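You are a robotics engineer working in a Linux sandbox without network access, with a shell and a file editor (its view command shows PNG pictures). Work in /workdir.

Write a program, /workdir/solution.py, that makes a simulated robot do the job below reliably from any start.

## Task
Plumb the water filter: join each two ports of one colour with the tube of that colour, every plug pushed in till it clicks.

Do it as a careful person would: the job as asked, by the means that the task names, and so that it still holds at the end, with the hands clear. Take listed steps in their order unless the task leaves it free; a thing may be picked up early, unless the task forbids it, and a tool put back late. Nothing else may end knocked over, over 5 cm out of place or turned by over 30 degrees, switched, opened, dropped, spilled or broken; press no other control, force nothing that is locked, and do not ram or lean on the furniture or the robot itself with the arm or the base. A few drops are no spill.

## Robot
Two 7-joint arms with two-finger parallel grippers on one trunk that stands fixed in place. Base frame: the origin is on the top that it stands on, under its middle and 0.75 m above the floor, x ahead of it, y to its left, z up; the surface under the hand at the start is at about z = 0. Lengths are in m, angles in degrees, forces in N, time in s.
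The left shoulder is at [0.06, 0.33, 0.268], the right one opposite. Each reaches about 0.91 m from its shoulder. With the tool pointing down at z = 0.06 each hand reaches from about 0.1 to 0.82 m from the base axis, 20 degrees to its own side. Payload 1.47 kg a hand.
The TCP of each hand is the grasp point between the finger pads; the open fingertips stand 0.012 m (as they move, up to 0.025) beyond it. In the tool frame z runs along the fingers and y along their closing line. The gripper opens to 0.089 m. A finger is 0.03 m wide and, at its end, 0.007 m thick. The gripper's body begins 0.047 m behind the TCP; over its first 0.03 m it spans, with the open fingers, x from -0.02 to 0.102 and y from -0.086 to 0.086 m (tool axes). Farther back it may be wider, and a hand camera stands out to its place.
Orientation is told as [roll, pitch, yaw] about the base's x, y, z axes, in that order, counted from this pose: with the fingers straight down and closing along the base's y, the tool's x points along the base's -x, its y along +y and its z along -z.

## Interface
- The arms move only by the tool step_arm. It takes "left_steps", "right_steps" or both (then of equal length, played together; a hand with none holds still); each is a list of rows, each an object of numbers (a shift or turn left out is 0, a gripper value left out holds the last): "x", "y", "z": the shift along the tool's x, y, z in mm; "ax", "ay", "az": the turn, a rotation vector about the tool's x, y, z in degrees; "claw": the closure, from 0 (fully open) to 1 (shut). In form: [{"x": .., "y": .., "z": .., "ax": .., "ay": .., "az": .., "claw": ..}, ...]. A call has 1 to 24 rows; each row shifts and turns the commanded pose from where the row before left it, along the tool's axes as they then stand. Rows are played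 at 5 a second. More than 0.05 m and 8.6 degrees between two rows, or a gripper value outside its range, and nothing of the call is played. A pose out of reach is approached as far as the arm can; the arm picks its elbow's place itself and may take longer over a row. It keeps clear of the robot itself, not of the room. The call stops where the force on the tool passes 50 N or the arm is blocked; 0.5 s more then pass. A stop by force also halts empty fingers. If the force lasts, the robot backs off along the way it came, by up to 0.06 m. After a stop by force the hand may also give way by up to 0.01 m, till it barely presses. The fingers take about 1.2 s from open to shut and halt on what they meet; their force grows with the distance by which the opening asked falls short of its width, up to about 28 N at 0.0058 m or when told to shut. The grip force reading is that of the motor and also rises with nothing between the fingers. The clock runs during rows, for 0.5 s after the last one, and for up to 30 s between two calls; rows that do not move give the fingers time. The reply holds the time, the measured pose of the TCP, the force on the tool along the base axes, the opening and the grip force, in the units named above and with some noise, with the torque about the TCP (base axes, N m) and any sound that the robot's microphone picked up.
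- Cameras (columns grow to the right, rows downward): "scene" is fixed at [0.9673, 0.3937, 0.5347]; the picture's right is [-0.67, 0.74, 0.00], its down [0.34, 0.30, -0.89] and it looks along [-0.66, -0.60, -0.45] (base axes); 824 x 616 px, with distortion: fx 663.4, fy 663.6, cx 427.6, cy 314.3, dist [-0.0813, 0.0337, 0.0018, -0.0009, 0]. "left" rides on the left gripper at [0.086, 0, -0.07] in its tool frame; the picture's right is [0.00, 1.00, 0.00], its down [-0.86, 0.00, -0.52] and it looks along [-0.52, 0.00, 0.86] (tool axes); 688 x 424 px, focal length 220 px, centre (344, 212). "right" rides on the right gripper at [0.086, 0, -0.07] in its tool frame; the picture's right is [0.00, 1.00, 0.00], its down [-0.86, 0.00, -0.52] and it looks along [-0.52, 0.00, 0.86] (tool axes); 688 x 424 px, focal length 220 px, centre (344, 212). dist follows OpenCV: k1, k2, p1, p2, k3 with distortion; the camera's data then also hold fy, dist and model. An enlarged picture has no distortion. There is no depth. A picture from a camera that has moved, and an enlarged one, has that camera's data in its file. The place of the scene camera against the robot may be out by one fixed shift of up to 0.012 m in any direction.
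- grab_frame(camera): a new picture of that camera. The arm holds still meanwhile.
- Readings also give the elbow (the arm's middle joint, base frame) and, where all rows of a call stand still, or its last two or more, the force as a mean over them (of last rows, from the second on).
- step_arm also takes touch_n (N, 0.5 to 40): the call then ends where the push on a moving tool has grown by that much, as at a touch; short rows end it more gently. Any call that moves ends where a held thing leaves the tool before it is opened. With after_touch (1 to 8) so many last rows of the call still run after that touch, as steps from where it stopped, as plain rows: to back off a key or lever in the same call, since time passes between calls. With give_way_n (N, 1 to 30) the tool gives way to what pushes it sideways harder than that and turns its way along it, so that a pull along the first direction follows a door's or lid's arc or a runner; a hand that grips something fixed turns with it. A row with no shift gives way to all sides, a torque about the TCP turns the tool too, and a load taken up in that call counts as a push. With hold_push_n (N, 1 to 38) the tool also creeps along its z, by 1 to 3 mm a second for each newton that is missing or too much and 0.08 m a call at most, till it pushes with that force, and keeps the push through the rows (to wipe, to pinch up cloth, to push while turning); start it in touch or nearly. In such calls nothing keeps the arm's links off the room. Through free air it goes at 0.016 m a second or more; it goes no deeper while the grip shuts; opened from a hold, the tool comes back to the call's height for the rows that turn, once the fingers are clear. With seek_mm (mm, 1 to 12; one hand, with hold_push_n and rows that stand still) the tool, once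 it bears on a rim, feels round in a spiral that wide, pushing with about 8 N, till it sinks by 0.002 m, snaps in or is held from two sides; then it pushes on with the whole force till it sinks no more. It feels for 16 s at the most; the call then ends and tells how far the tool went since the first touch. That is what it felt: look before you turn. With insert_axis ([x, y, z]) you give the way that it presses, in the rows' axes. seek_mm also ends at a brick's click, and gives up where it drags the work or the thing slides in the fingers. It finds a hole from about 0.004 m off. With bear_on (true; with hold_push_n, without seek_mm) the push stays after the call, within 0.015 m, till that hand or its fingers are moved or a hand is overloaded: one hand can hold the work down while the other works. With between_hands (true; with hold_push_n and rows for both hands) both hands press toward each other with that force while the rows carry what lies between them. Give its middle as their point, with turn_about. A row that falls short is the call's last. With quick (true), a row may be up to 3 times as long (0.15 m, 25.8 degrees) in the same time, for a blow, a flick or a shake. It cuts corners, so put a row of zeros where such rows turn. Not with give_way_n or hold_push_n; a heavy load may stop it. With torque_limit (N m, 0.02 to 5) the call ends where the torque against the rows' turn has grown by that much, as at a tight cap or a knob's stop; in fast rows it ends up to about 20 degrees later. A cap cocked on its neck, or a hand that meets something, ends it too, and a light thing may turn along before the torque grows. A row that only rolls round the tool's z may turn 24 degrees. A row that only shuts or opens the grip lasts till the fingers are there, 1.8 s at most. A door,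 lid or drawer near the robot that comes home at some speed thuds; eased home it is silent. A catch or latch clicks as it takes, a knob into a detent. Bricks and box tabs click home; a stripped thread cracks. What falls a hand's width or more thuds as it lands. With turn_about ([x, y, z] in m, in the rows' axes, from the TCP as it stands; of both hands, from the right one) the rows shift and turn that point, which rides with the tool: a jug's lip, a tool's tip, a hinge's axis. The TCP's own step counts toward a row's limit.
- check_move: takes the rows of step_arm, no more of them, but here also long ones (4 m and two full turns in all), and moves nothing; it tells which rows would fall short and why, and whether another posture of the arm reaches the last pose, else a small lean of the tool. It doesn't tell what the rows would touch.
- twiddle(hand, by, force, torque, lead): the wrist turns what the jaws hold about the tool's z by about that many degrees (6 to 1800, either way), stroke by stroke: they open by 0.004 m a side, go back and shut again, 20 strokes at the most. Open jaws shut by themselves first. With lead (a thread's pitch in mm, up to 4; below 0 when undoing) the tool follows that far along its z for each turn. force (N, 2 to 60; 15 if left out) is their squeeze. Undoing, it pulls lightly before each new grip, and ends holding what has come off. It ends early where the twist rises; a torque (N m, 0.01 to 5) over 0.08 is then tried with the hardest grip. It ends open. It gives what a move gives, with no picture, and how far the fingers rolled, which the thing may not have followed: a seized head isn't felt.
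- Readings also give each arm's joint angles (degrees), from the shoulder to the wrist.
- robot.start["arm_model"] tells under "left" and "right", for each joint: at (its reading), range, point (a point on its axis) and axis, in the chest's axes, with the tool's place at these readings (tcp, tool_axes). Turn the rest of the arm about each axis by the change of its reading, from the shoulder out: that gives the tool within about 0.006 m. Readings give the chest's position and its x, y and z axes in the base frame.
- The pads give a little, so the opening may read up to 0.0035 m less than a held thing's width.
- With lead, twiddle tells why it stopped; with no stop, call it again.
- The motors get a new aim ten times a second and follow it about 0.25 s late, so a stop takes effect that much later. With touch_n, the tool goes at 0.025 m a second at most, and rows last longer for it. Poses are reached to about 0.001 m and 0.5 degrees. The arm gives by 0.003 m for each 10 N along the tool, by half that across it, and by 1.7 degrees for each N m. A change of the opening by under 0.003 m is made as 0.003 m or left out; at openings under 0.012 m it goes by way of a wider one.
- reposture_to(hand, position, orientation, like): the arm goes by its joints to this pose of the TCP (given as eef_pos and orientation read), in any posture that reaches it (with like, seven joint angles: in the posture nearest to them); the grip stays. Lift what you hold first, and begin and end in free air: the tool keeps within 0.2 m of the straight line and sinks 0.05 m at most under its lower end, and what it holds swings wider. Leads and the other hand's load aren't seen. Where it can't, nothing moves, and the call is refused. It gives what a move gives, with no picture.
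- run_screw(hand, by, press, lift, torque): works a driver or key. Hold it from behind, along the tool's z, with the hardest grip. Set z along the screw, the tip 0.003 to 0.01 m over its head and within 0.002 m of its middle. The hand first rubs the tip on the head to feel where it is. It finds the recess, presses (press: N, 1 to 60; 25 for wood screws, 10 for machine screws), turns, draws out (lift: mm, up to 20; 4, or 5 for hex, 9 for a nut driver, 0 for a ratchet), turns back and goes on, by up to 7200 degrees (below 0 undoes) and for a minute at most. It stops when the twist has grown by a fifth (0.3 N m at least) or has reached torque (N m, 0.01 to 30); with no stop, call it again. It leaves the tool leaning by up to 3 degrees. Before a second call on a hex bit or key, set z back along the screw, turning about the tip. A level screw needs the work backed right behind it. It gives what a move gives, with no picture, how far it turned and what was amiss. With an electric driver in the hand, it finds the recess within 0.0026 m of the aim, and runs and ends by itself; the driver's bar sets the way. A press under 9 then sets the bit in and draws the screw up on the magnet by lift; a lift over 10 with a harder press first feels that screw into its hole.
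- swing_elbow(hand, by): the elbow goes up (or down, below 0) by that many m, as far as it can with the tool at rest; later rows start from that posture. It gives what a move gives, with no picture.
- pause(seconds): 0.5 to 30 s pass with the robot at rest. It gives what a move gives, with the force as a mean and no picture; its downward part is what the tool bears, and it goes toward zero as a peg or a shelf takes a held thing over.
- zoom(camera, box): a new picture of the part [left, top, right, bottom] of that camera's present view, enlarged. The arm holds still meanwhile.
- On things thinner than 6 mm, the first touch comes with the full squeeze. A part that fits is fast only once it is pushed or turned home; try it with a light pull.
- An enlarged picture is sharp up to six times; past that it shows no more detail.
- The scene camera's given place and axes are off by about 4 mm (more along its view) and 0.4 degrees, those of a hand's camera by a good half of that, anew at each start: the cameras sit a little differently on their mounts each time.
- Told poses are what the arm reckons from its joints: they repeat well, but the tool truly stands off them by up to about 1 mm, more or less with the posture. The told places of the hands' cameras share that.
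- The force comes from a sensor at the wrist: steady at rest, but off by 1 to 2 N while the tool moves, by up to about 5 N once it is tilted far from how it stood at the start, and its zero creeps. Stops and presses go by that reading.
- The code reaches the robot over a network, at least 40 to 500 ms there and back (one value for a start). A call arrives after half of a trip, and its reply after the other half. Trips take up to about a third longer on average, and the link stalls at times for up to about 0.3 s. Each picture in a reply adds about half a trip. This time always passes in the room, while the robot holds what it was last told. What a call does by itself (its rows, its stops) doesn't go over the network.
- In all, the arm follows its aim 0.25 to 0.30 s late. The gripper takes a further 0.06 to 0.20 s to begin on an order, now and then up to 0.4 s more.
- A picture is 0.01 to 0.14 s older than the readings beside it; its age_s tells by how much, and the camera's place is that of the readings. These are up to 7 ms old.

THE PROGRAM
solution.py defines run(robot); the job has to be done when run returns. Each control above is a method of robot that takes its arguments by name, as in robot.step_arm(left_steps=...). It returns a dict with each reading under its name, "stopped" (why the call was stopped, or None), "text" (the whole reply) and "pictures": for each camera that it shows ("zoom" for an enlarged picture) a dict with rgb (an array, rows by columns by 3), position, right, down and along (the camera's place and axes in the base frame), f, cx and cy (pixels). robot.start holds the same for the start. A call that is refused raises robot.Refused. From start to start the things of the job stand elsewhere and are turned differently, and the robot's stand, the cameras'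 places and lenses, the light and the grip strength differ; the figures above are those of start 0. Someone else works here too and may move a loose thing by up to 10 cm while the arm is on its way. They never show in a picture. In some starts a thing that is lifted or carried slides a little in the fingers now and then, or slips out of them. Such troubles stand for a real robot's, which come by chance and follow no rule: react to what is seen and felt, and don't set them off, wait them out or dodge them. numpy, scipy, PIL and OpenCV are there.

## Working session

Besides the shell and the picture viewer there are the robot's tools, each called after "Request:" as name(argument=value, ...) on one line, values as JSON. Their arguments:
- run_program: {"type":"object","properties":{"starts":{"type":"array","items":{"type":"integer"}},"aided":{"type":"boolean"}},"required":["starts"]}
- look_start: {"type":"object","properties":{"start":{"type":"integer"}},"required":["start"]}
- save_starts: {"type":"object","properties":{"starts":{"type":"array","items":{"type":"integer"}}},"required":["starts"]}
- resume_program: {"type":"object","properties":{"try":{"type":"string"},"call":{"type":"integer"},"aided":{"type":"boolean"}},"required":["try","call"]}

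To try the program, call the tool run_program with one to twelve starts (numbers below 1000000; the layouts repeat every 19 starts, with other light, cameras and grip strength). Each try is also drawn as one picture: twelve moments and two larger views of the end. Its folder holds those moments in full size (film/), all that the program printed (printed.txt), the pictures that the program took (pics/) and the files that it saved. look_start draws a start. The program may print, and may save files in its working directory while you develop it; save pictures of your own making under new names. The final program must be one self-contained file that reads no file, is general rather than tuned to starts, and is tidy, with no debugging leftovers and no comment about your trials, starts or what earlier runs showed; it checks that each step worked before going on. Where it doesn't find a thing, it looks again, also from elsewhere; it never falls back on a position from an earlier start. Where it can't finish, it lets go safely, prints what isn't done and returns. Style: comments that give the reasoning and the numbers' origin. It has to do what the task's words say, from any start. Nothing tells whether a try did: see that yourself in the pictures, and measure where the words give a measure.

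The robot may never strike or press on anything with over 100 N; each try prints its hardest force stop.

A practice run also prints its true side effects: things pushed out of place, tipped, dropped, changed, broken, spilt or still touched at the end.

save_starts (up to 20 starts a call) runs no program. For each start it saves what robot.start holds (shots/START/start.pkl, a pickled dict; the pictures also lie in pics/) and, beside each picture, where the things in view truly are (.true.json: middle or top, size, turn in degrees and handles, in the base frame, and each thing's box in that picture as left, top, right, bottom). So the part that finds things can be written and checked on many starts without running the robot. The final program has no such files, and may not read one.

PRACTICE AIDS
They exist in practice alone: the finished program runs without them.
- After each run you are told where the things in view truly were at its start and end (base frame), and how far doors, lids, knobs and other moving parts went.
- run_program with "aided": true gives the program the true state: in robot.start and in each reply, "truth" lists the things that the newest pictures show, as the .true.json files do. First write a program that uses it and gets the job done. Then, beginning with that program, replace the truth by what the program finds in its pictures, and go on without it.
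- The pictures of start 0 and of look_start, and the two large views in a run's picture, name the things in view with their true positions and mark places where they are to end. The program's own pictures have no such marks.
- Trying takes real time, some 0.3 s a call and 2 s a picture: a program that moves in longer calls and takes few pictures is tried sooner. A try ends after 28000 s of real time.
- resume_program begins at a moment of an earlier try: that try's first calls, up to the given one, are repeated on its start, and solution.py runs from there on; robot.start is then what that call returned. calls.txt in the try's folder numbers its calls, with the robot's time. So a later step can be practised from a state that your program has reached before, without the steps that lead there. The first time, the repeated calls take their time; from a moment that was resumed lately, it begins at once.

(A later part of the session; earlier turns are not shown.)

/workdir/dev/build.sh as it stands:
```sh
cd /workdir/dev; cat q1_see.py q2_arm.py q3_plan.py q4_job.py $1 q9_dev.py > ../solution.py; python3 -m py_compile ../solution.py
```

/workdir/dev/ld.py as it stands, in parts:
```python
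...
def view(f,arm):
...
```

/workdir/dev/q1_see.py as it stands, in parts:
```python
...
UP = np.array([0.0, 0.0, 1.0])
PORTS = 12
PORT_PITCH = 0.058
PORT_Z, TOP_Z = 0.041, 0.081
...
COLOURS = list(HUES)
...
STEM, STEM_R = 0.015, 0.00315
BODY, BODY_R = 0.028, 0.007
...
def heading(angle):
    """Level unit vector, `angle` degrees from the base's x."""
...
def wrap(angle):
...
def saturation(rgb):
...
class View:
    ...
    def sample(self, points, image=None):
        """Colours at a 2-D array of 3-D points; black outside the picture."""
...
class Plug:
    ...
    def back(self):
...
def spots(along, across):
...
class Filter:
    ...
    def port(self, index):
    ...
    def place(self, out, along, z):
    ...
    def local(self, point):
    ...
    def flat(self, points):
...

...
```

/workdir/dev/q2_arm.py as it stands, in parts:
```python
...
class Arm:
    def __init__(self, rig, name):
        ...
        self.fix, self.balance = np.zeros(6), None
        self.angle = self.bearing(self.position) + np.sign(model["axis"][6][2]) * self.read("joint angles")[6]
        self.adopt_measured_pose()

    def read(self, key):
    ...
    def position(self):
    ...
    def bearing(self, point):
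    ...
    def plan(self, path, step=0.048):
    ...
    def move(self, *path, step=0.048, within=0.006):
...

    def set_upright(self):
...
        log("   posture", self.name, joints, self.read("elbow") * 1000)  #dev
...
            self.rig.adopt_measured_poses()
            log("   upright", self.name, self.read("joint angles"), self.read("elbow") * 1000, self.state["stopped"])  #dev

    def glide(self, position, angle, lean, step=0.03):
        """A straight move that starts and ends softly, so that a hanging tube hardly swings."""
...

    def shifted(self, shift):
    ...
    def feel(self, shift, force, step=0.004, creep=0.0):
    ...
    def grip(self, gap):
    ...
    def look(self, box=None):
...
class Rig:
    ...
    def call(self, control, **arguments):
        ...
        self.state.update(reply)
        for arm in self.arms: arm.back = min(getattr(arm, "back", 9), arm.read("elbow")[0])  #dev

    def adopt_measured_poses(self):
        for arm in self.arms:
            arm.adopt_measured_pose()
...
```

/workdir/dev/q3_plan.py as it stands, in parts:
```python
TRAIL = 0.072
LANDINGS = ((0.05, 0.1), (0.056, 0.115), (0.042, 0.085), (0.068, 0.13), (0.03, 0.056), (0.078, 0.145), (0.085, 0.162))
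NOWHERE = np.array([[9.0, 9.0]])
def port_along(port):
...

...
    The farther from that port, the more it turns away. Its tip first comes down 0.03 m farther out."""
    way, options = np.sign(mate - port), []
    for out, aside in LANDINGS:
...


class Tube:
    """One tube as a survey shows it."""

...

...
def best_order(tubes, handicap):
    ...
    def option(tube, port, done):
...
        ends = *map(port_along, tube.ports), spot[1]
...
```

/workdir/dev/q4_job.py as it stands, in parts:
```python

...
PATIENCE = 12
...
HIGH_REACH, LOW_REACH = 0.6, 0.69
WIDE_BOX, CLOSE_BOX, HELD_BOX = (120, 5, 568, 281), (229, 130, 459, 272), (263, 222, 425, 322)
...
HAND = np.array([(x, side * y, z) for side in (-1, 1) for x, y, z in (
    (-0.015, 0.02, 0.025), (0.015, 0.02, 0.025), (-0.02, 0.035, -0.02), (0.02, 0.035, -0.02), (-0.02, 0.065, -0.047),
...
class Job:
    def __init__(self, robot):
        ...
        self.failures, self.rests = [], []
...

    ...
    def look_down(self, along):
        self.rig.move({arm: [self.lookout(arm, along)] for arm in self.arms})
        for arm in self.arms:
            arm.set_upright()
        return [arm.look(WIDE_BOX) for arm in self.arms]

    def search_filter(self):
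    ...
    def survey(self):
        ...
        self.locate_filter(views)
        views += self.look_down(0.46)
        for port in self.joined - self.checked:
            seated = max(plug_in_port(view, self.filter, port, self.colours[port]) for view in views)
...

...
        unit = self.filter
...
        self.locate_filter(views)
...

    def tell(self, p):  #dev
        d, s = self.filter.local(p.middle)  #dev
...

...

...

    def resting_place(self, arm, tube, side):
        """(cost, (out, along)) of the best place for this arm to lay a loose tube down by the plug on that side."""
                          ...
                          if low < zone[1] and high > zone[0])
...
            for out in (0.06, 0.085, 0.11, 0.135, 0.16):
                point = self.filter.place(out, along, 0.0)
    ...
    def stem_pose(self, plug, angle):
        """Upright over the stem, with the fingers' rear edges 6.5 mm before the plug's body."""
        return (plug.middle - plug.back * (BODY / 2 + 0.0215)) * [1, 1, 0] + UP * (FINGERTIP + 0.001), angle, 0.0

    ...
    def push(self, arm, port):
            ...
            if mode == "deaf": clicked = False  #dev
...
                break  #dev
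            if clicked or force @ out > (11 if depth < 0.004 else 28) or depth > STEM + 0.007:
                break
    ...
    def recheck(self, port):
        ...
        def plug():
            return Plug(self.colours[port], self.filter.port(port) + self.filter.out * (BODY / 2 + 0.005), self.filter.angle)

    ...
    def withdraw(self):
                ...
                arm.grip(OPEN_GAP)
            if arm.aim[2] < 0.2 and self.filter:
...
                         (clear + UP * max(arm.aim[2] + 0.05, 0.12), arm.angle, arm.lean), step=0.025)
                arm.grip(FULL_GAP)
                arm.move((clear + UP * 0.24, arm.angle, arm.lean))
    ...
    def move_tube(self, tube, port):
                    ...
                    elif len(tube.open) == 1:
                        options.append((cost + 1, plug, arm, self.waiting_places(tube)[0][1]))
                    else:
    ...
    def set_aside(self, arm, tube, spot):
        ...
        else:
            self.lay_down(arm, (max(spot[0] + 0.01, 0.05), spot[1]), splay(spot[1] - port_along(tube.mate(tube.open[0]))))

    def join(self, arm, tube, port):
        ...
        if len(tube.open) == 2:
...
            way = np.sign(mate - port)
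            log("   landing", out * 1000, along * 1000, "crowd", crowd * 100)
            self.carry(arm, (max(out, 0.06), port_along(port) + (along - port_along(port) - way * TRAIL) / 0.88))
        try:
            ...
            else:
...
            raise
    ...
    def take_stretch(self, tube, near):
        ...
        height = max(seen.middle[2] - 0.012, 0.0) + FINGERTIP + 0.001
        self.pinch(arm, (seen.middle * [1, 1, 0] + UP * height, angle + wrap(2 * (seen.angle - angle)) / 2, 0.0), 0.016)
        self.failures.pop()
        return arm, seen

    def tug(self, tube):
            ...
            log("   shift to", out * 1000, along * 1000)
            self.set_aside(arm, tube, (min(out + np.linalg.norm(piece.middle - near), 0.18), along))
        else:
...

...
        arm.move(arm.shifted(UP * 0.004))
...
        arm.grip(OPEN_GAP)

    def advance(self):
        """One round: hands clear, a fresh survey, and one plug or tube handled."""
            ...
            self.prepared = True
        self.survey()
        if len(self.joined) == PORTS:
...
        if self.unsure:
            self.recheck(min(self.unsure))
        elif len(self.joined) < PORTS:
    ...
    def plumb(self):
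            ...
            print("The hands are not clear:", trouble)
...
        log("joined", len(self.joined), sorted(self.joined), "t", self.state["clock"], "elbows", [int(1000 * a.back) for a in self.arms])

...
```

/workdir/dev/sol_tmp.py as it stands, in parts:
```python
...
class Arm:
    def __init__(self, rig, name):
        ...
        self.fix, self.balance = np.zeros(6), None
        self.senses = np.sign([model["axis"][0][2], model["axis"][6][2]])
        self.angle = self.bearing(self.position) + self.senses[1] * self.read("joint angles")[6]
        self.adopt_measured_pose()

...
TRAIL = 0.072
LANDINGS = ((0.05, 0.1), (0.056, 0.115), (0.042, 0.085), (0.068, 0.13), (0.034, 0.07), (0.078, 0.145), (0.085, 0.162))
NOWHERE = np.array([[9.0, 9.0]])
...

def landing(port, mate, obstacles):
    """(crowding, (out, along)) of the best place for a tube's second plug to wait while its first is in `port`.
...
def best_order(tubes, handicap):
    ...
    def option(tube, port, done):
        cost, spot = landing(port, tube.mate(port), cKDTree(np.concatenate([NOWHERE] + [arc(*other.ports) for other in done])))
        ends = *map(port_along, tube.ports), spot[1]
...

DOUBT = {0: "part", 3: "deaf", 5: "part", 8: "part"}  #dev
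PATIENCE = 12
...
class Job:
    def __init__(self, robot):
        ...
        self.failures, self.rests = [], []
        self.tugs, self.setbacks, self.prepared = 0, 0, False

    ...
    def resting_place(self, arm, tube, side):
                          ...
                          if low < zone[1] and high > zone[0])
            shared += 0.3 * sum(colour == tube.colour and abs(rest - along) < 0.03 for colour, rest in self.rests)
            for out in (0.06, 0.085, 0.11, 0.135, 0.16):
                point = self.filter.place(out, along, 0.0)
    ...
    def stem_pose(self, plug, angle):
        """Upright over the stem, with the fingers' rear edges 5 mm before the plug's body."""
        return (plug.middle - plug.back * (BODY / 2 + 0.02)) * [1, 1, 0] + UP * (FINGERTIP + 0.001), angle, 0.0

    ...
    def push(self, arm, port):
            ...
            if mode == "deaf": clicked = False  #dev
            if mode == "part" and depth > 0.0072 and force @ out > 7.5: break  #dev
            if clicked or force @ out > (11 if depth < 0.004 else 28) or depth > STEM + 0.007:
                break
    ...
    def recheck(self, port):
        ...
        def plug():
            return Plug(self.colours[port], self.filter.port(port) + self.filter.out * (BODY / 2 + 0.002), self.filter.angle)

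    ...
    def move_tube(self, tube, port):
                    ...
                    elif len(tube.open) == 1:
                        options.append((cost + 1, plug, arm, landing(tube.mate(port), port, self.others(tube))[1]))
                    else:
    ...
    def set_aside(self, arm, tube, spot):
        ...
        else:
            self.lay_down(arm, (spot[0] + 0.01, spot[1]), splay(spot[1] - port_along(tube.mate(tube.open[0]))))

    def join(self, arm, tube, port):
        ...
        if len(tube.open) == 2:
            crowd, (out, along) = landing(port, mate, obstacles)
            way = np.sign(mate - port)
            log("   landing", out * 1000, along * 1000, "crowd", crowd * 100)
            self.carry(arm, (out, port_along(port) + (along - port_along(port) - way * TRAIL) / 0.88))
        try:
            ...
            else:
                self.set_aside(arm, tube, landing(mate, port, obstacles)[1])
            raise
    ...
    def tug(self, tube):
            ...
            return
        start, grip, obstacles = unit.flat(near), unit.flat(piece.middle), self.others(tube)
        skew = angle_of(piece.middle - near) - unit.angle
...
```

```bash
cd /workdir && python3 - <<'EOF'
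def sub(p,old,new):
    s=open(p).read(); assert s.count(old)==1,(p,old,s.count(old)); open(p,'w').write(s.replace(old,new))
q1,q2,q3,q4=('dev/q1_see.py','dev/q2_arm.py','dev/q3_plan.py','dev/q4_job.py')
s=open(q1).read()
s+='''

def stem_hidden(view, unit, port):
    """The least saturation where a plug meets its disc, as a share of the disc's own. It is 0.7 or more for a plug
    that is home; before the latch takes, 5 mm of the white stem still show there."""
    offsets = spots(range(-6, 9), range(-5, 6)).reshape(15, 11, 2) @ np.array([unit.out, unit.along])
    sat = saturation(cv2.GaussianBlur(view.sample(unit.port(port) + offsets + UP * STEM_R) * view.balance, (0, 0), 0.8))
    return sat[5:12, 3:8].min() / (np.median(sat[1:5]) + 0.001)
'''
open(q1,'w').write(s)
s=open(q2).read()
old=s[s.index("    def set_upright(self):"):s.index("    def glide(self")]
sub(q2,old,'''    def set_upright(self):
        """Over many moves the elbow wanders sideways and back, where it would meet the wall or the window. It stands
        out farthest with the hand before the shoulder, and there it is raised again if the third joint is 15 degrees off."""
        joints = self.read("joint angles")
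        log("   posture", self.name, joints, self.read("elbow") * 1000)  #dev
        if abs(self.position[1] - self.shoulder[1]) < 0.16 and abs(joints[2]) > 15:
            self.rig.call("swing_elbow", hand=self.name, by=0.1)
            self.rig.adopt_measured_poses()
            log("   upright", self.name, self.read("joint angles"), self.read("elbow") * 1000, self.state["stopped"])  #dev

''')
sub(q2,'''        self.senses = np.sign([model["axis"][0][2], model["axis"][6][2]])
        self.angle = self.bearing(self.position) + self.senses[1] * self.read("joint angles")[6]
''','''        self.angle = self.bearing(self.position) + np.sign(model["axis"][6][2]) * self.read("joint angles")[6]
''')
sub(q4,'''        self.rig.move({arm: [self.lookout(arm, along)] for arm in self.arms})
        return [arm.look(WIDE_BOX) for arm in self.arms]
''','''        self.rig.move({arm: [self.lookout(arm, along)] for arm in self.arms})
        for arm in self.arms:
            arm.set_upright()
        return [arm.look(WIDE_BOX) for arm in self.arms]
''')
sub(q4,'''        for arm in self.arms:
            arm.set_upright()
        views += self.look_down(0.46)
''','''        views += self.look_down(0.46)
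''')
sub(q4,'''    def tell(self, p):  #dev''','''    def look_over(self):
        """A last, closer look at all plugs from 22 degrees off the vertical, in case one has come unlatched."""
        unit = self.filter
        self.rig.move({arm: [(unit.place(0.02, arm.side * 3 * PORT_PITCH, 0.28), unit.angle, 10.0)] for arm in self.arms})
        views = [arm.look(PORTS_BOX) for arm in self.arms]
        self.locate_filter(views)
        log("!! over", [int(100 * stem_hidden(views[port < PORTS // 2], self.filter, port)) for port in range(PORTS)])
        self.unsure |= {port for port in self.joined - self.checked if stem_hidden(views[port < PORTS // 2], self.filter, port) < 0.62}

    def tell(self, p):  #dev''')
sub(q4,'''WIDE_BOX, CLOSE_BOX, HELD_BOX = (120, 5, 568, 281), (229, 130, 459, 272), (263, 222, 425, 322)
''','''WIDE_BOX, CLOSE_BOX, HELD_BOX = (120, 5, 568, 281), (229, 130, 459, 272), (263, 222, 425, 322)
PORTS_BOX = (194, 44, 494, 229)
''')
sub(q4,'''        self.survey()
        if self.unsure:
''','''        self.survey()
        if len(self.joined) == PORTS:
            self.look_over()
        if self.unsure:
''')
sub(q4,'''fingers' rear edges 5 mm before the plug's body."""
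        return (plug.middle - plug.back * (BODY / 2 + 0.02))''','''fingers' rear edges 6.5 mm before the plug's body."""
        return (plug.middle - plug.back * (BODY / 2 + 0.0215))''')
sub(q4,"self.filter.out * (BODY / 2 + 0.002), self.filter.angle)","self.filter.out * (BODY / 2 + 0.005), self.filter.angle)")
sub(q4,'''            if arm.aim[2] < 0.2 and self.filter:
                clear = arm.aim * [1, 1, 0] + self.filter.out * max(0.075 - self.filter.local(arm.aim)[0], 0)
                arm.move(arm.shifted(UP * 0.05), (clear + UP * max(arm.aim[2] + 0.05, 0.12), arm.angle, arm.lean), step=0.025)
''','''            if arm.aim[2] < 0.2 and self.filter:
                out = self.filter.local(arm.aim)[0]
                away = self.filter.out * np.clip(0.026 - out, 0, 0.012) * (arm.aim[2] < TOP_Z)
                clear = arm.aim * [1, 1, 0] + self.filter.out * max(0.075 - out, 0)
                arm.move(arm.shifted(away), arm.shifted(away + UP * 0.05),
                         (clear + UP * max(arm.aim[2] + 0.05, 0.12), arm.angle, arm.lean), step=0.025)
''')
# landings
s=open(q3).read()
old=s[s.index("def landing(port"):s.index("class Tube:")]
sub(q3,old,'''def landings(port, mate, obstacles):
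    """[(crowding, (out, along))], the best first: places for a tube's second plug to wait while its first is in `port`.
    The farther from that port, the more it turns away. Its tip first comes down 0.03 m farther out."""
    way, options = np.sign(mate - port), []
    for out, aside in LANDINGS:
        along = port_along(port) + way * aside
        points = np.r_[footprint((out, along), splay(way * aside)), [[max(out, 0.06) + 0.03, along]]]
        options.append((crowding(obstacles, points) + 0.01 * len(options), (out, along)))
    return sorted(options)


''')
sub(q3,'''            ''' [:0]+"cost, spot = landing(port, tube.mate(port), cKDTree(np.concatenate([NOWHERE] + [arc(*other.ports) for other in done])))",
 "cost, spot = landings(port, tube.mate(port), cKDTree(np.concatenate([NOWHERE] + [arc(*other.ports) for other in done])))[0]")
sub(q3,"(0.034, 0.07), (0.078","(0.03, 0.056), (0.078")
sub(q4,"landing(tube.mate(port), port, self.others(tube))[1]))","self.waiting_places(tube)[0][1]))")
sub(q4,"self.set_aside(arm, tube, landing(mate, port, obstacles)[1])","self.set_aside(arm, tube, self.waiting_places(tube)[0][1])")
sub(q4,"crowd, (out, along) = landing(port, mate, obstacles)","crowd, (out, along) = landings(port, mate, obstacles)[0]")
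sub(q4,"self.carry(arm, (out, port_along(port) +","self.carry(arm, (max(out, 0.06), port_along(port) +")
sub(q4,"self.lay_down(arm, (spot[0] + 0.01, spot[1]), splay","self.lay_down(arm, (max(spot[0] + 0.01, 0.05), spot[1]), splay")
sub(q4,'''            shared += 0.3 * sum(colour == tube.colour and abs(rest - along) < 0.03 for colour, rest in self.rests)
''','''            shared += 0.3 * self.rested(tube, along, 0.03)
''')
sub(q4,'''    def resting_place(self, arm, tube, side):''','''    def rested(self, tube, along, within):
        """How often the tube has been laid down about there: a place that didn't help is not chosen again and again."""
        return sum(colour == tube.colour and abs(rest - along) < within for colour, rest in self.rests)

    def waiting_places(self, tube):
        """[(cost, (out, along))], the best first, for the free plug of a half-joined tube."""
        places = landings(tube.mate(tube.open[0]), tube.open[0], self.others(tube))
        return sorted((cost + 0.3 * self.rested(tube, spot[1], 0.005), spot) for cost, spot in places)

    def resting_place(self, arm, tube, side):''')
s=open(q4).read()
old=s[s.index("        start, grip, obstacles = unit.flat(near)"):s.index("    def advance(self):")]
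sub(q4,old,'''        self.drag(arm, tube, piece, min(np.linalg.norm((piece.middle - near)[:2]), 0.1))

    def drag(self, arm, tube, piece, behind):
        """Pulls the free plug of a half-joined tube, held `behind` m behind it, along the table to a waiting place.
        From anywhere else the tube would spring back. The pull stays well under the 9 N that a latch holds."""
        unit, obstacles, options = self.filter, self.others(tube), []
        for cost, (out, along) in self.waiting_places(tube):
            skew = splay(along - port_along(tube.mate(tube.open[0])))
            goal = np.array([out + 0.01, along]) + behind * heading(skew)[:2]
            options.append((cost + crowding(obstacles, np.linspace(unit.flat(piece.middle), goal, 6)[2:]), along, skew, goal))
        cost, along, skew, goal = min(options, key=lambda option: option[0])
        self.rests.append((tube.colour, along))
        turn = np.clip(wrap(2 * (unit.angle + skew - piece.angle)) / 2, -30, 30)
        log("   shift to", along * 1000, goal * 1000, "turn", turn, "cost", cost * 100)
        arm.move(arm.shifted(UP * 0.004))
        self.rig.play({arm: arm.plan([(unit.place(*goal, arm.aim[2]), arm.angle + turn, 0.0)], 0.004)}, touch_n=5.0)
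        arm.feel(UP * (FINGERTIP + 0.001 - arm.aim[2]), 3.0, creep=0.003)
        arm.grip(OPEN_GAP)

''')
sub(q4,'''            self.set_aside(arm, tube, (min(out + np.linalg.norm(piece.middle - near), 0.18), along))
            return
        self.drag(''','''            self.set_aside(arm, tube, (min(out + np.linalg.norm(piece.middle - near), 0.18), along))
        else:
            self.drag(''')
sub(q4,'''        self.pinch(arm, (seen.middle * [1, 1, 0] + UP * height, angle + wrap(2 * (seen.angle - angle)) / 2, 0.0), 0.016)
''','''        self.pinch(arm, (seen.middle * [1, 1, 0] + UP * height, angle + wrap(2 * (seen.angle - angle)) / 2, 0.0), 0.016)
        self.failures.pop()
''')
sub(q4,"self.tugs, self.setbacks, self.prepared = 0, 0, False","self.setbacks, self.prepared = 0, False")
sub(q4,'''        log("joined", len(self.joined)''','''        for port in sorted(set(range(PORTS)) - (self.joined - self.unsure)):
            colour = "" if self.colours is None else f" ({COLOURS[self.colours[port]]})"
            print(f"Not done: port {port + 1} from the robot's right{colour} has no plug clicked in.")
        log("joined", len(self.joined)''')
sub(q4,'DOUBT = {0: "part", 3: "deaf", 5: "part", 8: "part"}  #dev','DOUBT = {2: "part", 3: "deaf", 5: "fake", 11: "fake"}  #dev')
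sub(q4,'''            if mode == "part" and depth > 0.0072 and force @ out > 7.5: break  #dev
''','''            if mode in ("part", "fake") and depth > 0.0072 and force @ out > 7.5:  #dev
                clicked = clicked or mode == "fake"  #dev
                break  #dev
''')
EOF
cat > dev/x2.py <<'EOF'
def restore(robot, fix, bal, unit, bench, joined):
    job = Job(robot); job.prepared = True
    for arm, f, b in zip(job.arms, fix, bal): arm.fix, arm.balance = np.array(f), np.array(b, np.float32)
    job.filter = Filter(*unit); job.colours = np.array(['roygbp'.index(c) for c in 'oyygorbgrpbp'])
    job.bench = np.array([job.filter.place(0.1, e, 0.0) for e in (bench[1] - 0.27, bench[0])]); job.seam = job.filter.place(0.1, bench[1], 0.0)
    job.joined = set(joined)
    return job
EOF
grep -E "fix|bench" runs/022_start62/log.txt; grep -n "landing\b\|landing(" dev/q*.py; sh dev/build.sh
```

```text
left fix [-6e-05, 0.00274, 0.00241, 0.00435, 0.00132, 0.00209] bal [0.986, 0.991, 1.041]
right fix [0.0004, -0.00247, -0.00097, -0.00051, 0.0017, -0.00186] bal [0.989, 0.995, 1.032]
bench [ 760. -450.] next table z 25.1
dev/q4_job.py:617:            log("   landing", out * 1000, along * 1000, "crowd", crowd * 100)
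```

```bash
cd /workdir && cp dev/x2.py dev/x3.py && cat >> dev/x3.py <<'EOF'
def run(robot):
    if "arm_model" not in robot.start:
        robot.start["arm_model"] = {n: {"point": [[0.06, s * 0.33, 0]], "axis": [[0, 0, 1]] * 7} for n, s in (("left", 1), ("right", -1))}
        log("!! no model")
    job = restore(robot, ([-6e-05, 0.00274, 0.00241, 0.00435, 0.00132, 0.00209], [0.0004, -0.00247, -0.00097, -0.00051, 0.0017, -0.00186]),
                  ([0.986, 0.991, 1.041], [0.989, 0.995, 1.032]), (0.2885, 0.0523, -3.2), (0.76, -0.45), [3, 5, 6, 8, 9, 10, 11])
    DOUBT[9] = "fake"
    job.look_down(0.25)
    for a in job.arms:
        job.rig.call("swing_elbow", hand=a.name, by=-0.02); job.rig.adopt_measured_poses()
        log("swung", a.read("joint angles"), a.read("elbow") * 1000, job.state["text"][:200])
        job.rig.call("swing_elbow", hand=a.name, by=0.1); job.rig.adopt_measured_poses()
        log("up", a.read("joint angles"), a.read("elbow") * 1000, job.state["text"][:200])
    job.plumb()
EOF
sh dev/build.sh x3.py
```

```text
(no output)
```

Request:
resume_program(try="runs/022_start62", call=544)

```text
start 62: the program ran to its end; ended at 1492 s after 357 calls; force stops 2, the hardest at 50 N; side effects: none; picture: runs/023_start62/film.png
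truly, at the start (base frame, m): green tube middle [0.482, -0.238, 0.004]; green plug middle [0.371, -0.238, 0.007], turned 74.0 degrees; green plug middle [0.387, -0.18, 0.007], turned 74.0 degrees; red tube middle [0.474, -0.081, 0.004]; red plug middle [0.372, -0.122, 0.007], turned 96.0 degrees; red plug middle [0.366, -0.062, 0.007], turned 96.0 degrees; orange tube middle [0.516, 0.049, 0.004]; orange plug middle [0.419, -0.001, 0.007], turned 102.0 degrees; orange plug middle [0.406, 0.058, 0.007], turned 102.0 degrees; blue tube middle [0.475, 0.17, 0.004]; blue plug middle [0.367, 0.15, 0.007], turned 85.0 degrees; blue plug middle [0.372, 0.21, 0.007], turned 85.0 degrees; yellow tube middle [0.501, 0.285, 0.004]; yellow plug middle [0.399, 0.245, 0.007], turned 96.0 degrees; yellow plug middle [0.393, 0.305, 0.007], turned 96.0 degrees; purple tube middle [0.53, 0.455, 0.004]
truly, at the end (base frame, m): green tube middle [0.381, 0.017, 0.033]; green plug middle [0.287, -0.093, 0.042], turned 89.0 degrees; green plug middle [0.3, 0.137, 0.042], turned 85.0 degrees; red tube middle [0.396, 0.105, 0.029]; red plug middle [0.294, 0.023, 0.042], turned 88.0 degrees; red plug middle [0.303, 0.196, 0.042], turned 85.0 degrees; orange tube middle [0.371, -0.156, 0.033]; orange plug middle [0.277, -0.267, 0.042], turned 89.0 degrees; orange plug middle [0.29, -0.036, 0.042], turned 85.0 degrees; blue tube middle [0.39, 0.19, 0.031]; blue plug middle [0.296, 0.081, 0.042], turned 89.0 degrees; blue plug middle [0.309, 0.311, 0.042], turned 84.0 degrees; yellow tube middle [0.387, -0.186, 0.034]; yellow plug middle [0.28, -0.209, 0.042], turned 87.0 degrees; yellow plug middle [0.283, -0.151, 0.042], turned 87.0 degrees; purple tube middle [0.412, 0.306, 0.025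]
!! a finger came down on something
!! over [100, 95, 40, 96, 40, 101, 100, 86, 99, 96, 102, 108]
!! over [96, 94, 95, 102, 41, 100, 101, 93, 99, 95, 104, 112]
!! over [97, 93, 94, 95, 95, 100, 96, 89, 99, 95, 103, 112]
!! over [97, 93, 94, 95, 95, 100, 96, 89, 99, 95, 103, 112]
joined 12 [0, 1, 2, 3, 4, 5, 6, 7, 8, 9, 10, 11] t 1491.2 elbows [-59, -107]
```

```bash
cd /workdir && grep -v "filter \[\|^      " runs/023_start62/log.txt | cut -c1-230 | head -120; grep -n "50 N" runs/023_start62/calls.txt | head
```

```text
   posture left [  1.3 -31.    3.6 138.1   1.8  62.8   0.5] [-46.2 328.9 546.1]
   posture right [ 23.3 -30.8  -0.3 137.5  -4.9  64.5  28. ] [ -36.  -371.9  546.9]
swung [-33.9 -37.1  31.5 137.1  21.9  66.8 -16.9] [-42.1 228.2 528.8] clock: 939.0
left_eef_pos: [0.4215, 0.295, 0.2895]
left_orientation: [0.0, 10.0, 176.5]
left_ft_force: [1.7, -0.6, -0.3]
left_torque: [0.08, 0.25, 0.01]
left_finger_gap: 0.0884
left_finger_force: 0.0

up [-11.  -31.8  13.8 137.9   8.5  63.4  -5.2] [-46.8 295.9 544.2] clock: 940.4
left_eef_pos: [0.4214, 0.295, 0.2894]
left_orientation: [0.0, 10.0, 176.6]
left_ft_force: [1.7, -0.9, -0.4]
left_torque: [0.13, 0.24, 0.02]
left_finger_gap: 0.0884
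left_finger_force: 0.0

swung [ 62.7 -37.1 -31.  136.3 -25.9  70.2  46.5] [  19.  -467.9  529.1] clock: 941.9
left_eef_pos: [0.4214, 0.295, 0.2896]
left_orientation: [0.0, 10.1, 176.5]
left_ft_force: [1.7, -0.9, -0.4]
left_torque: [0.12, 0.23, 0.02]
left_finger_gap: 0.0884
left_finger_force: 0.1

up [ 39.7 -31.9 -13.6 137.2 -13.3  65.8  35.4] [ -18.  -411.1  544. ] clock: 943.3
left_eef_pos: [0.4214, 0.295, 0.2896]
left_orientation: [0.0, 10.1, 176.5]
left_ft_force: [1.8, -0.9, -0.5]
left_torque: [0.13, 0.25, 0.02]
left_finger_gap: 0.0884
left_finger_force: 0.0

   posture left [ -7.3 -30.1  23.4 135.   10.8  63.3   7.2] [-42.1 296.1 546. ]
   upright left [ 11.2 -27.6   8.  135.2   1.3  62.5  15.2] [-29.  340.  552.1] None
   posture right [ 43.  -21.   -6.4 129.7  -9.6  63.8  43.8] [  23.  -373.1  559.9]
   posture left [ -0.6 -21.4 -23.3 128.5  -4.6  62.3 -24.4] [ -1.9 350.  558.2]
   posture right [ 27.2 -46.1 -31.9 141.2 -25.   70.8  11.6] [ -88.  -436.9  502.9]
   upright right [  1.8 -39.  -13.7 142.2  -8.3  65.8  -3.4] [ -84.1 -347.   528. ] None
t=952 call 15 survey
   order g7 o0 y1
>> g d43 s-46 a-22 q0.97 left cost 0.16 to 7
   close g d44 s-47 a-24 q0.95 z 7.4 pitch 0.1 seen [95.4 91.5] clutter 1.1
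   down True [ 0.4  0.  38.1] z 64.0 [ 1.1 -0.5  1.7]
!! a finger came down on something
   posture left [  9.5 -21.4   3.4 130.7  -0.8  60.8   9.9] [  2.1 336.9 560. ]
   posture right [ 12.  -19.8  13.5 128.6  -0.4  61.8  28.5] [   7.  -329.1  561.1]
   posture left [ -2.7  -9.9 -25.  118.7   1.   61.5 -31.2] [ 54.9 352.1 565. ]
   posture right [ -0.7 -28.  -17.  134.8  -6.3  62.4 -10.9] [ -34.  -343.9  550. ]
   upright right [ -0.7 -28.1 -16.9 134.8  -6.4  62.4 -10.8] [ -34.  -343.9  550. ] None
t=979 call 33 survey
   order g7 o0 y1
>> tug g d72 s-58 a-27 q0.90 right
   close g d70 s-58 a-27 q1.00 z 2.8
   down True [-0.6 -0.5 -0.4] z 25.1 [ 0.5  0.7 -0.3]
   gap 5.2
   shift to -89.0 [ 69.5 -89.3] turn 26.2 cost 4.0
   posture left [  8.7 -21.4   3.7 130.6  -0.3  60.8   9.2] [  1.9 335.  560.2]
   posture right [  9.5 -20.   15.5 128.5   0.7  61.9  27.9] [   4.9 -325.   561. ]
   posture left [ -3.4  -9.8 -24.2 118.8   1.3  61.5 -31.3] [ 55.9 350.8 565. ]
   posture right [ -2.8 -27.8 -15.1 134.7  -5.3  62.6 -11.4] [ -32.  -338.9  551. ]
   upright right [ -2.8 -27.8 -15.1 134.7  -5.3  62.6 -11.4] [ -32.  -338.9  551. ] None
t=1018 call 57 survey
   order g7 o0 y1
>> g d29 s-77 a-7 q0.94 right cost -0.34 to 7
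   close g d29 s-76 a-9 q0.91 z 6.5 pitch -1.8 seen [96.2 82.7] clutter 0.0
   down True [ 0.2 -0.4  1.8] z 26.5 [0.3 0.5 0.1]
   gap 14.4 held [-5.3 -0.3 20.6] [ 0.6  0.9 -0.3]
   in hand [-4.7 -1.1 20.9] tip moved [ 0.6  1.  -0.3] match 93 gap 14.4
   push -1.0:0 0.4:1 2.0:2 3.3:4 3.7:5 7.0:4 7.3:6 7.4:7 7.6:10 8.0:12 8.0:14 8.1:17 8.3:19 8.5:21 15.5:15* side [15.4 -2.3  0.4]  
   offset [-15.5   0.2   0.5]
   HOME 7
   posture left [  8.1 -21.6   4.4 130.8   0.   60.8   9.1] [  1.  333.9 560. ]
   posture right [ 14.1 -19.6  11.8 128.7  -1.   61.7  29.1] [   9.1 -332.1  561. ]
   posture left [ -4.2  -9.5 -23.8 118.6   1.6  61.5 -31.8] [ 57.9 350.9 565. ]
   posture right [  1.  -28.3 -18.4 134.8  -7.1  62.5 -10.2] [ -35.2 -348.1  550.1]
   upright right [  1.  -28.3 -18.3 134.9  -7.2  62.5 -10.1] [ -35.2 -348.1  550.1] None
t=1082 call 102 survey
   order o0 y1
>> o d79 s-612 a8 q0.99 right cost -0.36 to 0
   close o d79 s-612 a6 q0.98 z 6.6 pitch -0.3 seen [95.9 85.7] clutter 0.0
   down True [0.5 0.6 1.3] z 26.3 [0.  0.9 0. ]
   gap 14.8 held [-5.4  0.5 20.2] [ 0.3  0.6 -0.6]
   landing 50.0 -219.0 crowd 0.0
   high [ 0.5  0.6 -1.3] 14.8
   steady z 91.9 force 20.2 elbow [ 79.9 286.8 562.1]
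   in hand [-5.5 -1.2 20.1] tip moved [-0.1  1.2  0.1] match 94 gap 14.8
   push -1.6:-0 -0.1:2 1.6:3 2.9:5 5.4:4 6.4:4 7.1:6 7.9:10 8.3:11 8.8:14 9.0:19 9.2:20 14.0:18* side [17.7 -2.5 -0.7]  
   offset [-14.   -0.3   0.5]
   HOME 0
   posture left [  1.1 -21.7  10.2 130.5   2.8  61.1   6.5] [ -1.  321.9 559. ]
   posture right [  1.9 -20.8  22.4 128.5   3.5  61.9  25.5] [   1.  -311.9  558.9]
   posture left [-10.9  -9.3 -17.4 118.8   2.7  61.7 -32.7] [ 58.9 346.2 564.8]
   posture right [ -9.3 -27.1  -9.9 134.8  -2.2  62.1 -14.2] [ -27.1 -324.7  552.9]
t=1182 call 157 survey
   order o4 y1
>> o d47 s-215 a-27 q0.98 right cost -0.30 to 4
   close o d50 s-217 a-27 q0.97 z 8.6 pitch -0.6 seen [98.1 85.3] clutter 0.0
   down True [-0.3  0.1 -0.8] z 26.2 [0.  0.5 0. ]
   gap 14.4 held [-4.8 -0.  18. ] [ 0.3  0.8 -0.5]
   in hand [-4.  -1.1 18.4] tip moved [ 0.8  1.  -0.5] match 96 gap 14.4
   push -1.4:0 -0.4:2 1.2:3 2.5:5 5.2:3 6.1:5 6.6:8 7.3:10 side [10.4 -1.4 -2. ]  fake
   offset [-7.3 -0.2  1.8]
   HOME 4
   posture left [  1.8 -21.8   9.7 130.6   2.5  61.1   6.8] [ -1.1 323.  559.1]
   posture right [  4.6 -20.5  19.9 128.5   2.9  61.9  25.9] [   2.1 -317.   560. ]
   posture left [-10.3  -9.  -17.9 118.5   2.7  61.7 -32.7] [ 61.  347.  564.8]
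   posture right [ -8.8 -27.  -10.4 134.8  -2.1  62.3 -14.4] [ -26.9 -325.9  553.1]
t=1233 call 193 survey
   order y1
>> y d75 s-483 a-2 q0.99 right cost -0.36 to 1
   close y d76 s-483 a-3 q0.98 z 6.8 pitch 0.1 seen [98.  85.8] clutter 0.0
   down True [-0.7 -0.   1.1] z 26.3 [ 0.2  0.9 -0.5]
   gap 14.8 held [-4.1 -0.1 20. ] [ 0.1  0.9 -0.3]
   landing 30.0 -205.0 crowd 12.6
   high [ 0.2  0.8 -1. ] 14.8
   steady z 91.9 force 22.0 elbow [ 34.  296.9 563. ]
   in hand [-3.9 -1.1 20.1] tip moved [ 0.3  1.1 -0.2] match 96 gap 14.8
   push -1.3:0 0.2:1 2.0:2 3.0:5 3.5:6 6.9:4 7.1:6 8.0:9 8.6:12 9.6:16 13.5:11* side [11.2 -0.6  0.4]  
```

```bash
cd /workdir && grep -v "filter \[\|posture" runs/023_start62/log.txt | cut -c1-230 | sed -n '/t=1233/,$p'; cat runs/023_start62/printed.txt | head -20; grep -c STOP runs/023_start62/log.txt
```

```text
t=1233 call 193 survey
      yellow 907 under  | y d75 s-483 a-2 q0.99 c0.00/0.00 r0.0 -1 | y d85 s-412 a-12 q0.98 c0.00/0.00 r0.0 +1
   order y1
>> y d75 s-483 a-2 q0.99 right cost -0.36 to 1
   close y d76 s-483 a-3 q0.98 z 6.8 pitch 0.1 seen [98.  85.8] clutter 0.0
   down True [-0.7 -0.   1.1] z 26.3 [ 0.2  0.9 -0.5]
   gap 14.8 held [-4.1 -0.1 20. ] [ 0.1  0.9 -0.3]
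   landing 30.0 -205.0 crowd 12.6
   high [ 0.2  0.8 -1. ] 14.8
   steady z 91.9 force 22.0 elbow [ 34.  296.9 563. ]
   in hand [-3.9 -1.1 20.1] tip moved [ 0.3  1.1 -0.2] match 96 gap 14.8
   push -1.3:0 0.2:1 2.0:2 3.0:5 3.5:6 6.9:4 7.1:6 8.0:9 8.6:12 9.6:16 13.5:11* side [11.2 -0.6  0.4]  
   offset [-13.5  -0.3   0.8]
   HOME 1
t=1325 call 245 survey
      yellow 881 under  | y d29 s-191 a-12 q0.94 c0.01/0.00 r0.2 +1
   order y2
>> y d29 s-191 a-12 q0.94 right cost -0.24 to 2
   close y d33 s-191 a-8 q0.91 z 9.8 pitch 10.6 seen [96.9 88.6] clutter 0.0
   down False [-0.1 -0.3 -1.9] z 27.3 [ 0.3  1.  -0.5]
   gap 14.8 held [-4.8 -0.5 17.4] [ 0.1  1.  -0.6]
   steady z 92.2 force 18.7 elbow [-11.  295.9 554.9]
   in hand [-4.6 -1.1 17.6] tip moved [ 0.3  1.1 -0.2] match 93 gap 14.8
   push -1.2:-0 1.2:1 2.0:3 3.1:5 5.8:3 6.8:5 7.8:7 8.2:9 side [ 9.3 -1.3 -0.8]  fake
   offset [-8.2 -0.2  1. ]
   HOME 2
   upright left [-12.3 -23.2  22.  130.4   8.4  61.7   2.1] [ -5.2 296.  555.9] None
t=1392 call 291 survey
!! over [100, 95, 40, 96, 40, 101, 100, 86, 99, 96, 102, 108]
>> recheck 2 right
   steady z 91.9 force 22.2 elbow [-30.9 276.9 546.2]
   down False [-0.5 -0.8 -1.6] z 58.0 [-0.1  1.3 -0.2]
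   gap 14.8 held [-4.8 -1.  17.4] [ 0.4  0.5 -0.1]
   push 10.0:4 10.1:9 10.3:11 11.1:14 15.5:9* side [ 8.6  0.3 -0.2]  
   offset [-15.5  -1.    0.2]
   upright left [ -9.2 -22.8  19.2 130.7   7.4  61.2   3. ] [ -4.1 302.  557. ] None
t=1448 call 327 survey
!! over [96, 94, 95, 102, 41, 100, 101, 93, 99, 95, 104, 112]
>> recheck 4 right
   down False [ 0.3  0.3 -0.8] z 58.9 [-0.1  1.  -0.1]
   gap 14.0 held [-6.1 -0.8 18. ] [ 0.6 -0.6  0. ]
   push 9.9:2 10.0:6 10.8:9 11.4:12 15.4:11* side [11.4 -2.4 -0.1]  
   offset [-15.4  -1.1  -0.2]
   upright left [-10.3 -22.9  20.3 130.5   7.5  61.3   3.1] [ -5.  299.9 557. ] None
t=1486 call 354 survey
!! over [97, 93, 94, 95, 95, 100, 96, 89, 99, 95, 103, 112]
joined 12 [0, 1, 2, 3, 4, 5, 6, 7, 8, 9, 10, 11] t 1491.2 elbows [-59, -107]
!! a finger came down on something
!! over [100, 95, 40, 96, 40, 101, 100, 86, 99, 96, 102, 108]
!! over [96, 94, 95, 102, 41, 100, 101, 93, 99, 95, 104, 112]
!! over [97, 93, 94, 95, 95, 100, 96, 89, 99, 95, 103, 112]
!! over [97, 93, 94, 95, 95, 100, 96, 89, 99, 95, 103, 112]
joined 12 [0, 1, 2, 3, 4, 5, 6, 7, 8, 9, 10, 11] t 1491.2 elbows [-59, -107]

0
```

View /workdir/runs/023_start62/film.png

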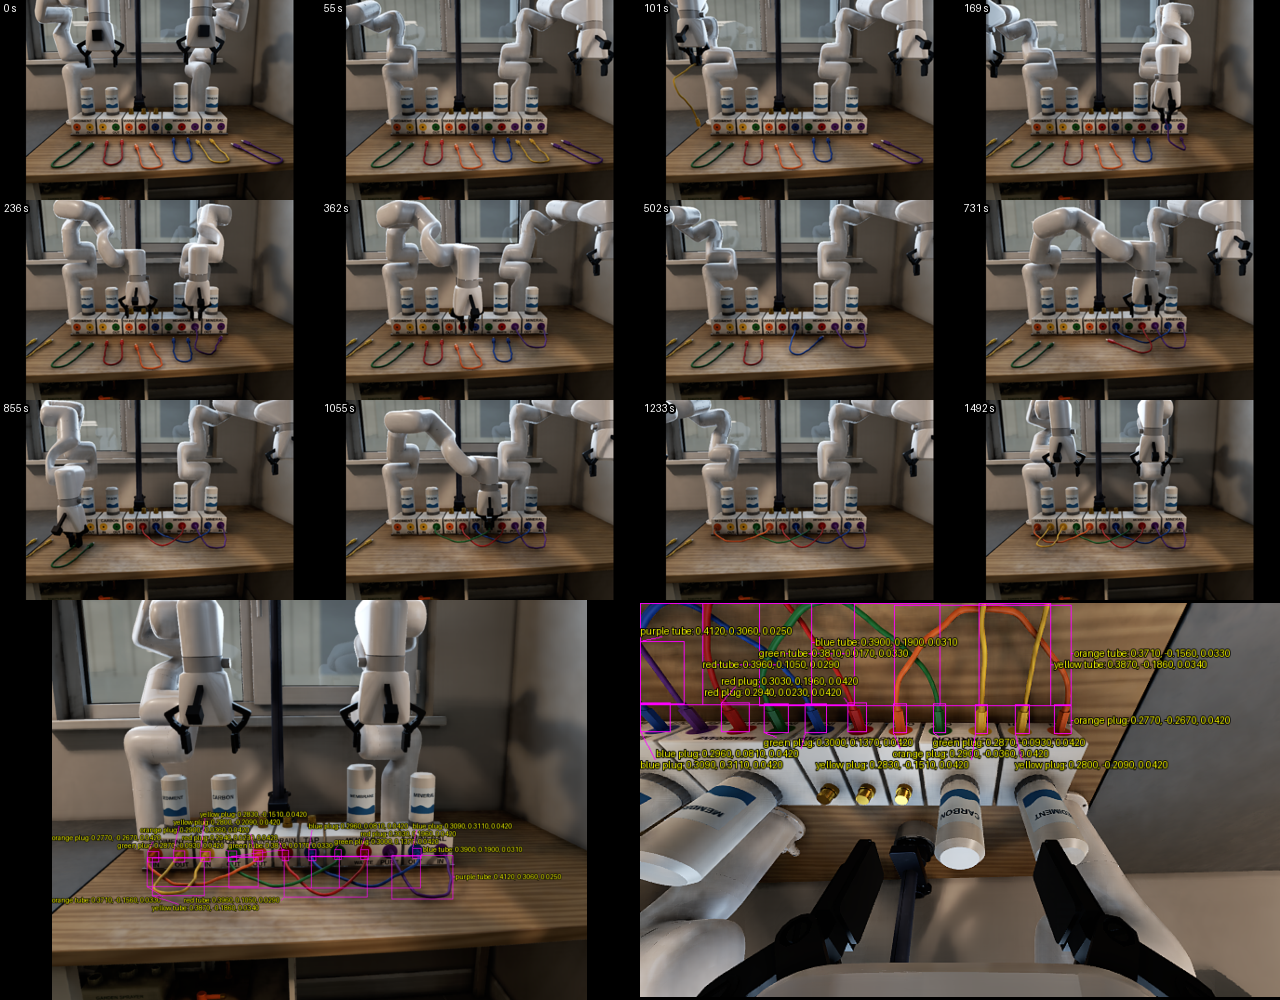

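```bash
cd /workdir && cat > /tmp/b.py <<'EOF'
import sys; sys.path.insert(0,'dev'); sys.path.insert(0,'.')
from t18 import *
from solution import tool_axes
q0=np.array([1.3,-31.,3.6,138.1,1.8,62.8,0.5])
for x,z,lean in ((.42,.29,-10),(.385,.29,-10),(.28,.28,10),(.30,.28,10),(.28,.28,20),(.28,.26,20),(.28,.26,25),(.335,.24,4),(.335,.24,0),(.28,.025,4),(.28,.06,4),(.24,.092,0),(.28,.29,0),(.32,.34,4),(.28,.23,4)):
    q=track(q0,np.array([x,.33,z]),tool_axes(0,lean)); _,_,P,_=fk(q); print(x,z,lean,q,P[3]*1000)
EOF
python3 /tmp/b.py; grep -h "cal \[" runs/02[12]*/log.txt | sed 's/.*um [0-9.]* //' | awk '{gsub(/[\[\]]/,""); print $1}' | sort -n | sed -n '1p;$p'; grep -l "something outside" runs/*/log.txt runs/*/printed.txt | head; grep -h "something outside" runs/01[0-9]*/log.txt | cut -c1-330 | head
```

```text
0.42 0.29 -10 [ -1.1 -31.4   0.9 138.3   0.6  63.1  -0.5] [-47.9 327.1 545.4]
0.385 0.29 -10 [ -0.9 -39.    0.7 143.2   0.5  65.8  -0.5] [-83.7 327.1 528.7]
0.28 0.28 10 [ -0.5 -43.3   0.4 142.9   0.2  90.3  -0.3] [-102.6  328.1  517.3]
0.3 0.28 10 [ -0.7 -38.9   0.5 140.5   0.3  88.4  -0.3] [-83.  327.9 529.1]
0.28 0.28 20 [ -0.7 -33.5   0.5 136.8   0.2  96.7  -0.3] [-58.1 328.1 541.2]
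0.28 0.26 20 [ -0.7 -33.4   0.6 140.    0.2  93.4  -0.3] [-57.3 328.  541.6]
0.28 0.26 25 [ -0.7 -28.6   0.6 137.    0.2  96.6  -0.3] [-34.  328.2 550.4]
0.335 0.24 4 [ -0.8 -36.5   0.7 146.3   0.4  74.2  -0.4] [-72.  327.4 534.8]
0.335 0.24 0 [ -0.8 -40.4   0.6 149.4   0.4  71.   -0.4] [-90.  327.3 525.1]
0.28 0.025 4 [ -1.1 -18.3   1.5 175.6   1.1  26.6  -0.7] [ 18.  327.7 562.7]
0.28 0.06 4 [ -1.  -29.1   1.3 174.5   1.   38.6  -0.7] [-36.7 327.1 549.5]
0.24 0.092 0 [ -0.6 -59.    1.  182.6   1.   56.3  -0.7] [-164.   326.6  464.1]
0.28 0.29 0 [ -0.4 -53.3   0.2 147.6   0.2  85.7  -0.2] [-143.3  328.4  485.4]
0.32 0.34 4 [ -0.6 -39.1   0.4 131.5   0.2  91.6  -0.3] [-84.  328.1 528.5]
0.28 0.23 4 [ -0.6 -49.7   0.4 155.1   0.3  78.6  -0.4] [-129.3  327.7  497.7]
275.5
324.8
runs/016_start9/log.txt
runs/018_start13/log.txt
runs/022_start57/log.txt
runs/018_start13/printed.txt
runs/022_start57/printed.txt
   STOP stopped in row 14 (right hand): the arm was blocked (upper arm on something outside); the commanded pose is now the measured one [('right', array([ 281. , -121.4,  145. ]), array([ 0.1,  0.1, -0.2]))]
!! stopped in row 14 (right hand): the arm was blocked (upper arm on something outside); the commanded pose is now the measured one
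   STOP stopped in row 14 (right hand): the arm was blocked (upper arm on something outside); the commanded pose is now the measured one [('right', array([ 293.7, -121.7,  140.9]), array([ 0. ,  0.1, -0.2]))]
!! stopped in row 14 (right hand): the arm was blocked (upper arm on something outside); the commanded pose is now the measured one
   STOP stopped in row 15 (left hand): the arm was blocked (upper arm on something outside); the commanded pose is now the measured one [('left', array([274.8,  93. , 204.2]), array([0.8, 0.7, 0.7]))]
!! stopped in row 15 (left hand): the arm was blocked (upper arm on something outside); the commanded pose is now the measured one
   STOP stopped in row 14 (left hand): the arm was blocked (upper arm on something outside); the commanded pose is now the measured one [('left', array([273.8,  91.5, 203.8]), array([0.7, 1. , 0.4]))]
!! stopped in row 14 (left hand): the arm was blocked (upper arm on something outside); the commanded pose is now the measured one
   STOP stopped in row 15 (left hand): the arm was blocked (upper arm on something outside); the commanded pose is now the measured one [('left', array([274.8,  93.2, 204.4]), array([0.7, 0.9, 0.8]))]
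!! stopped in row 15 (left hand): the arm was blocked (upper arm on something outside); the commanded pose is now the measured one
```

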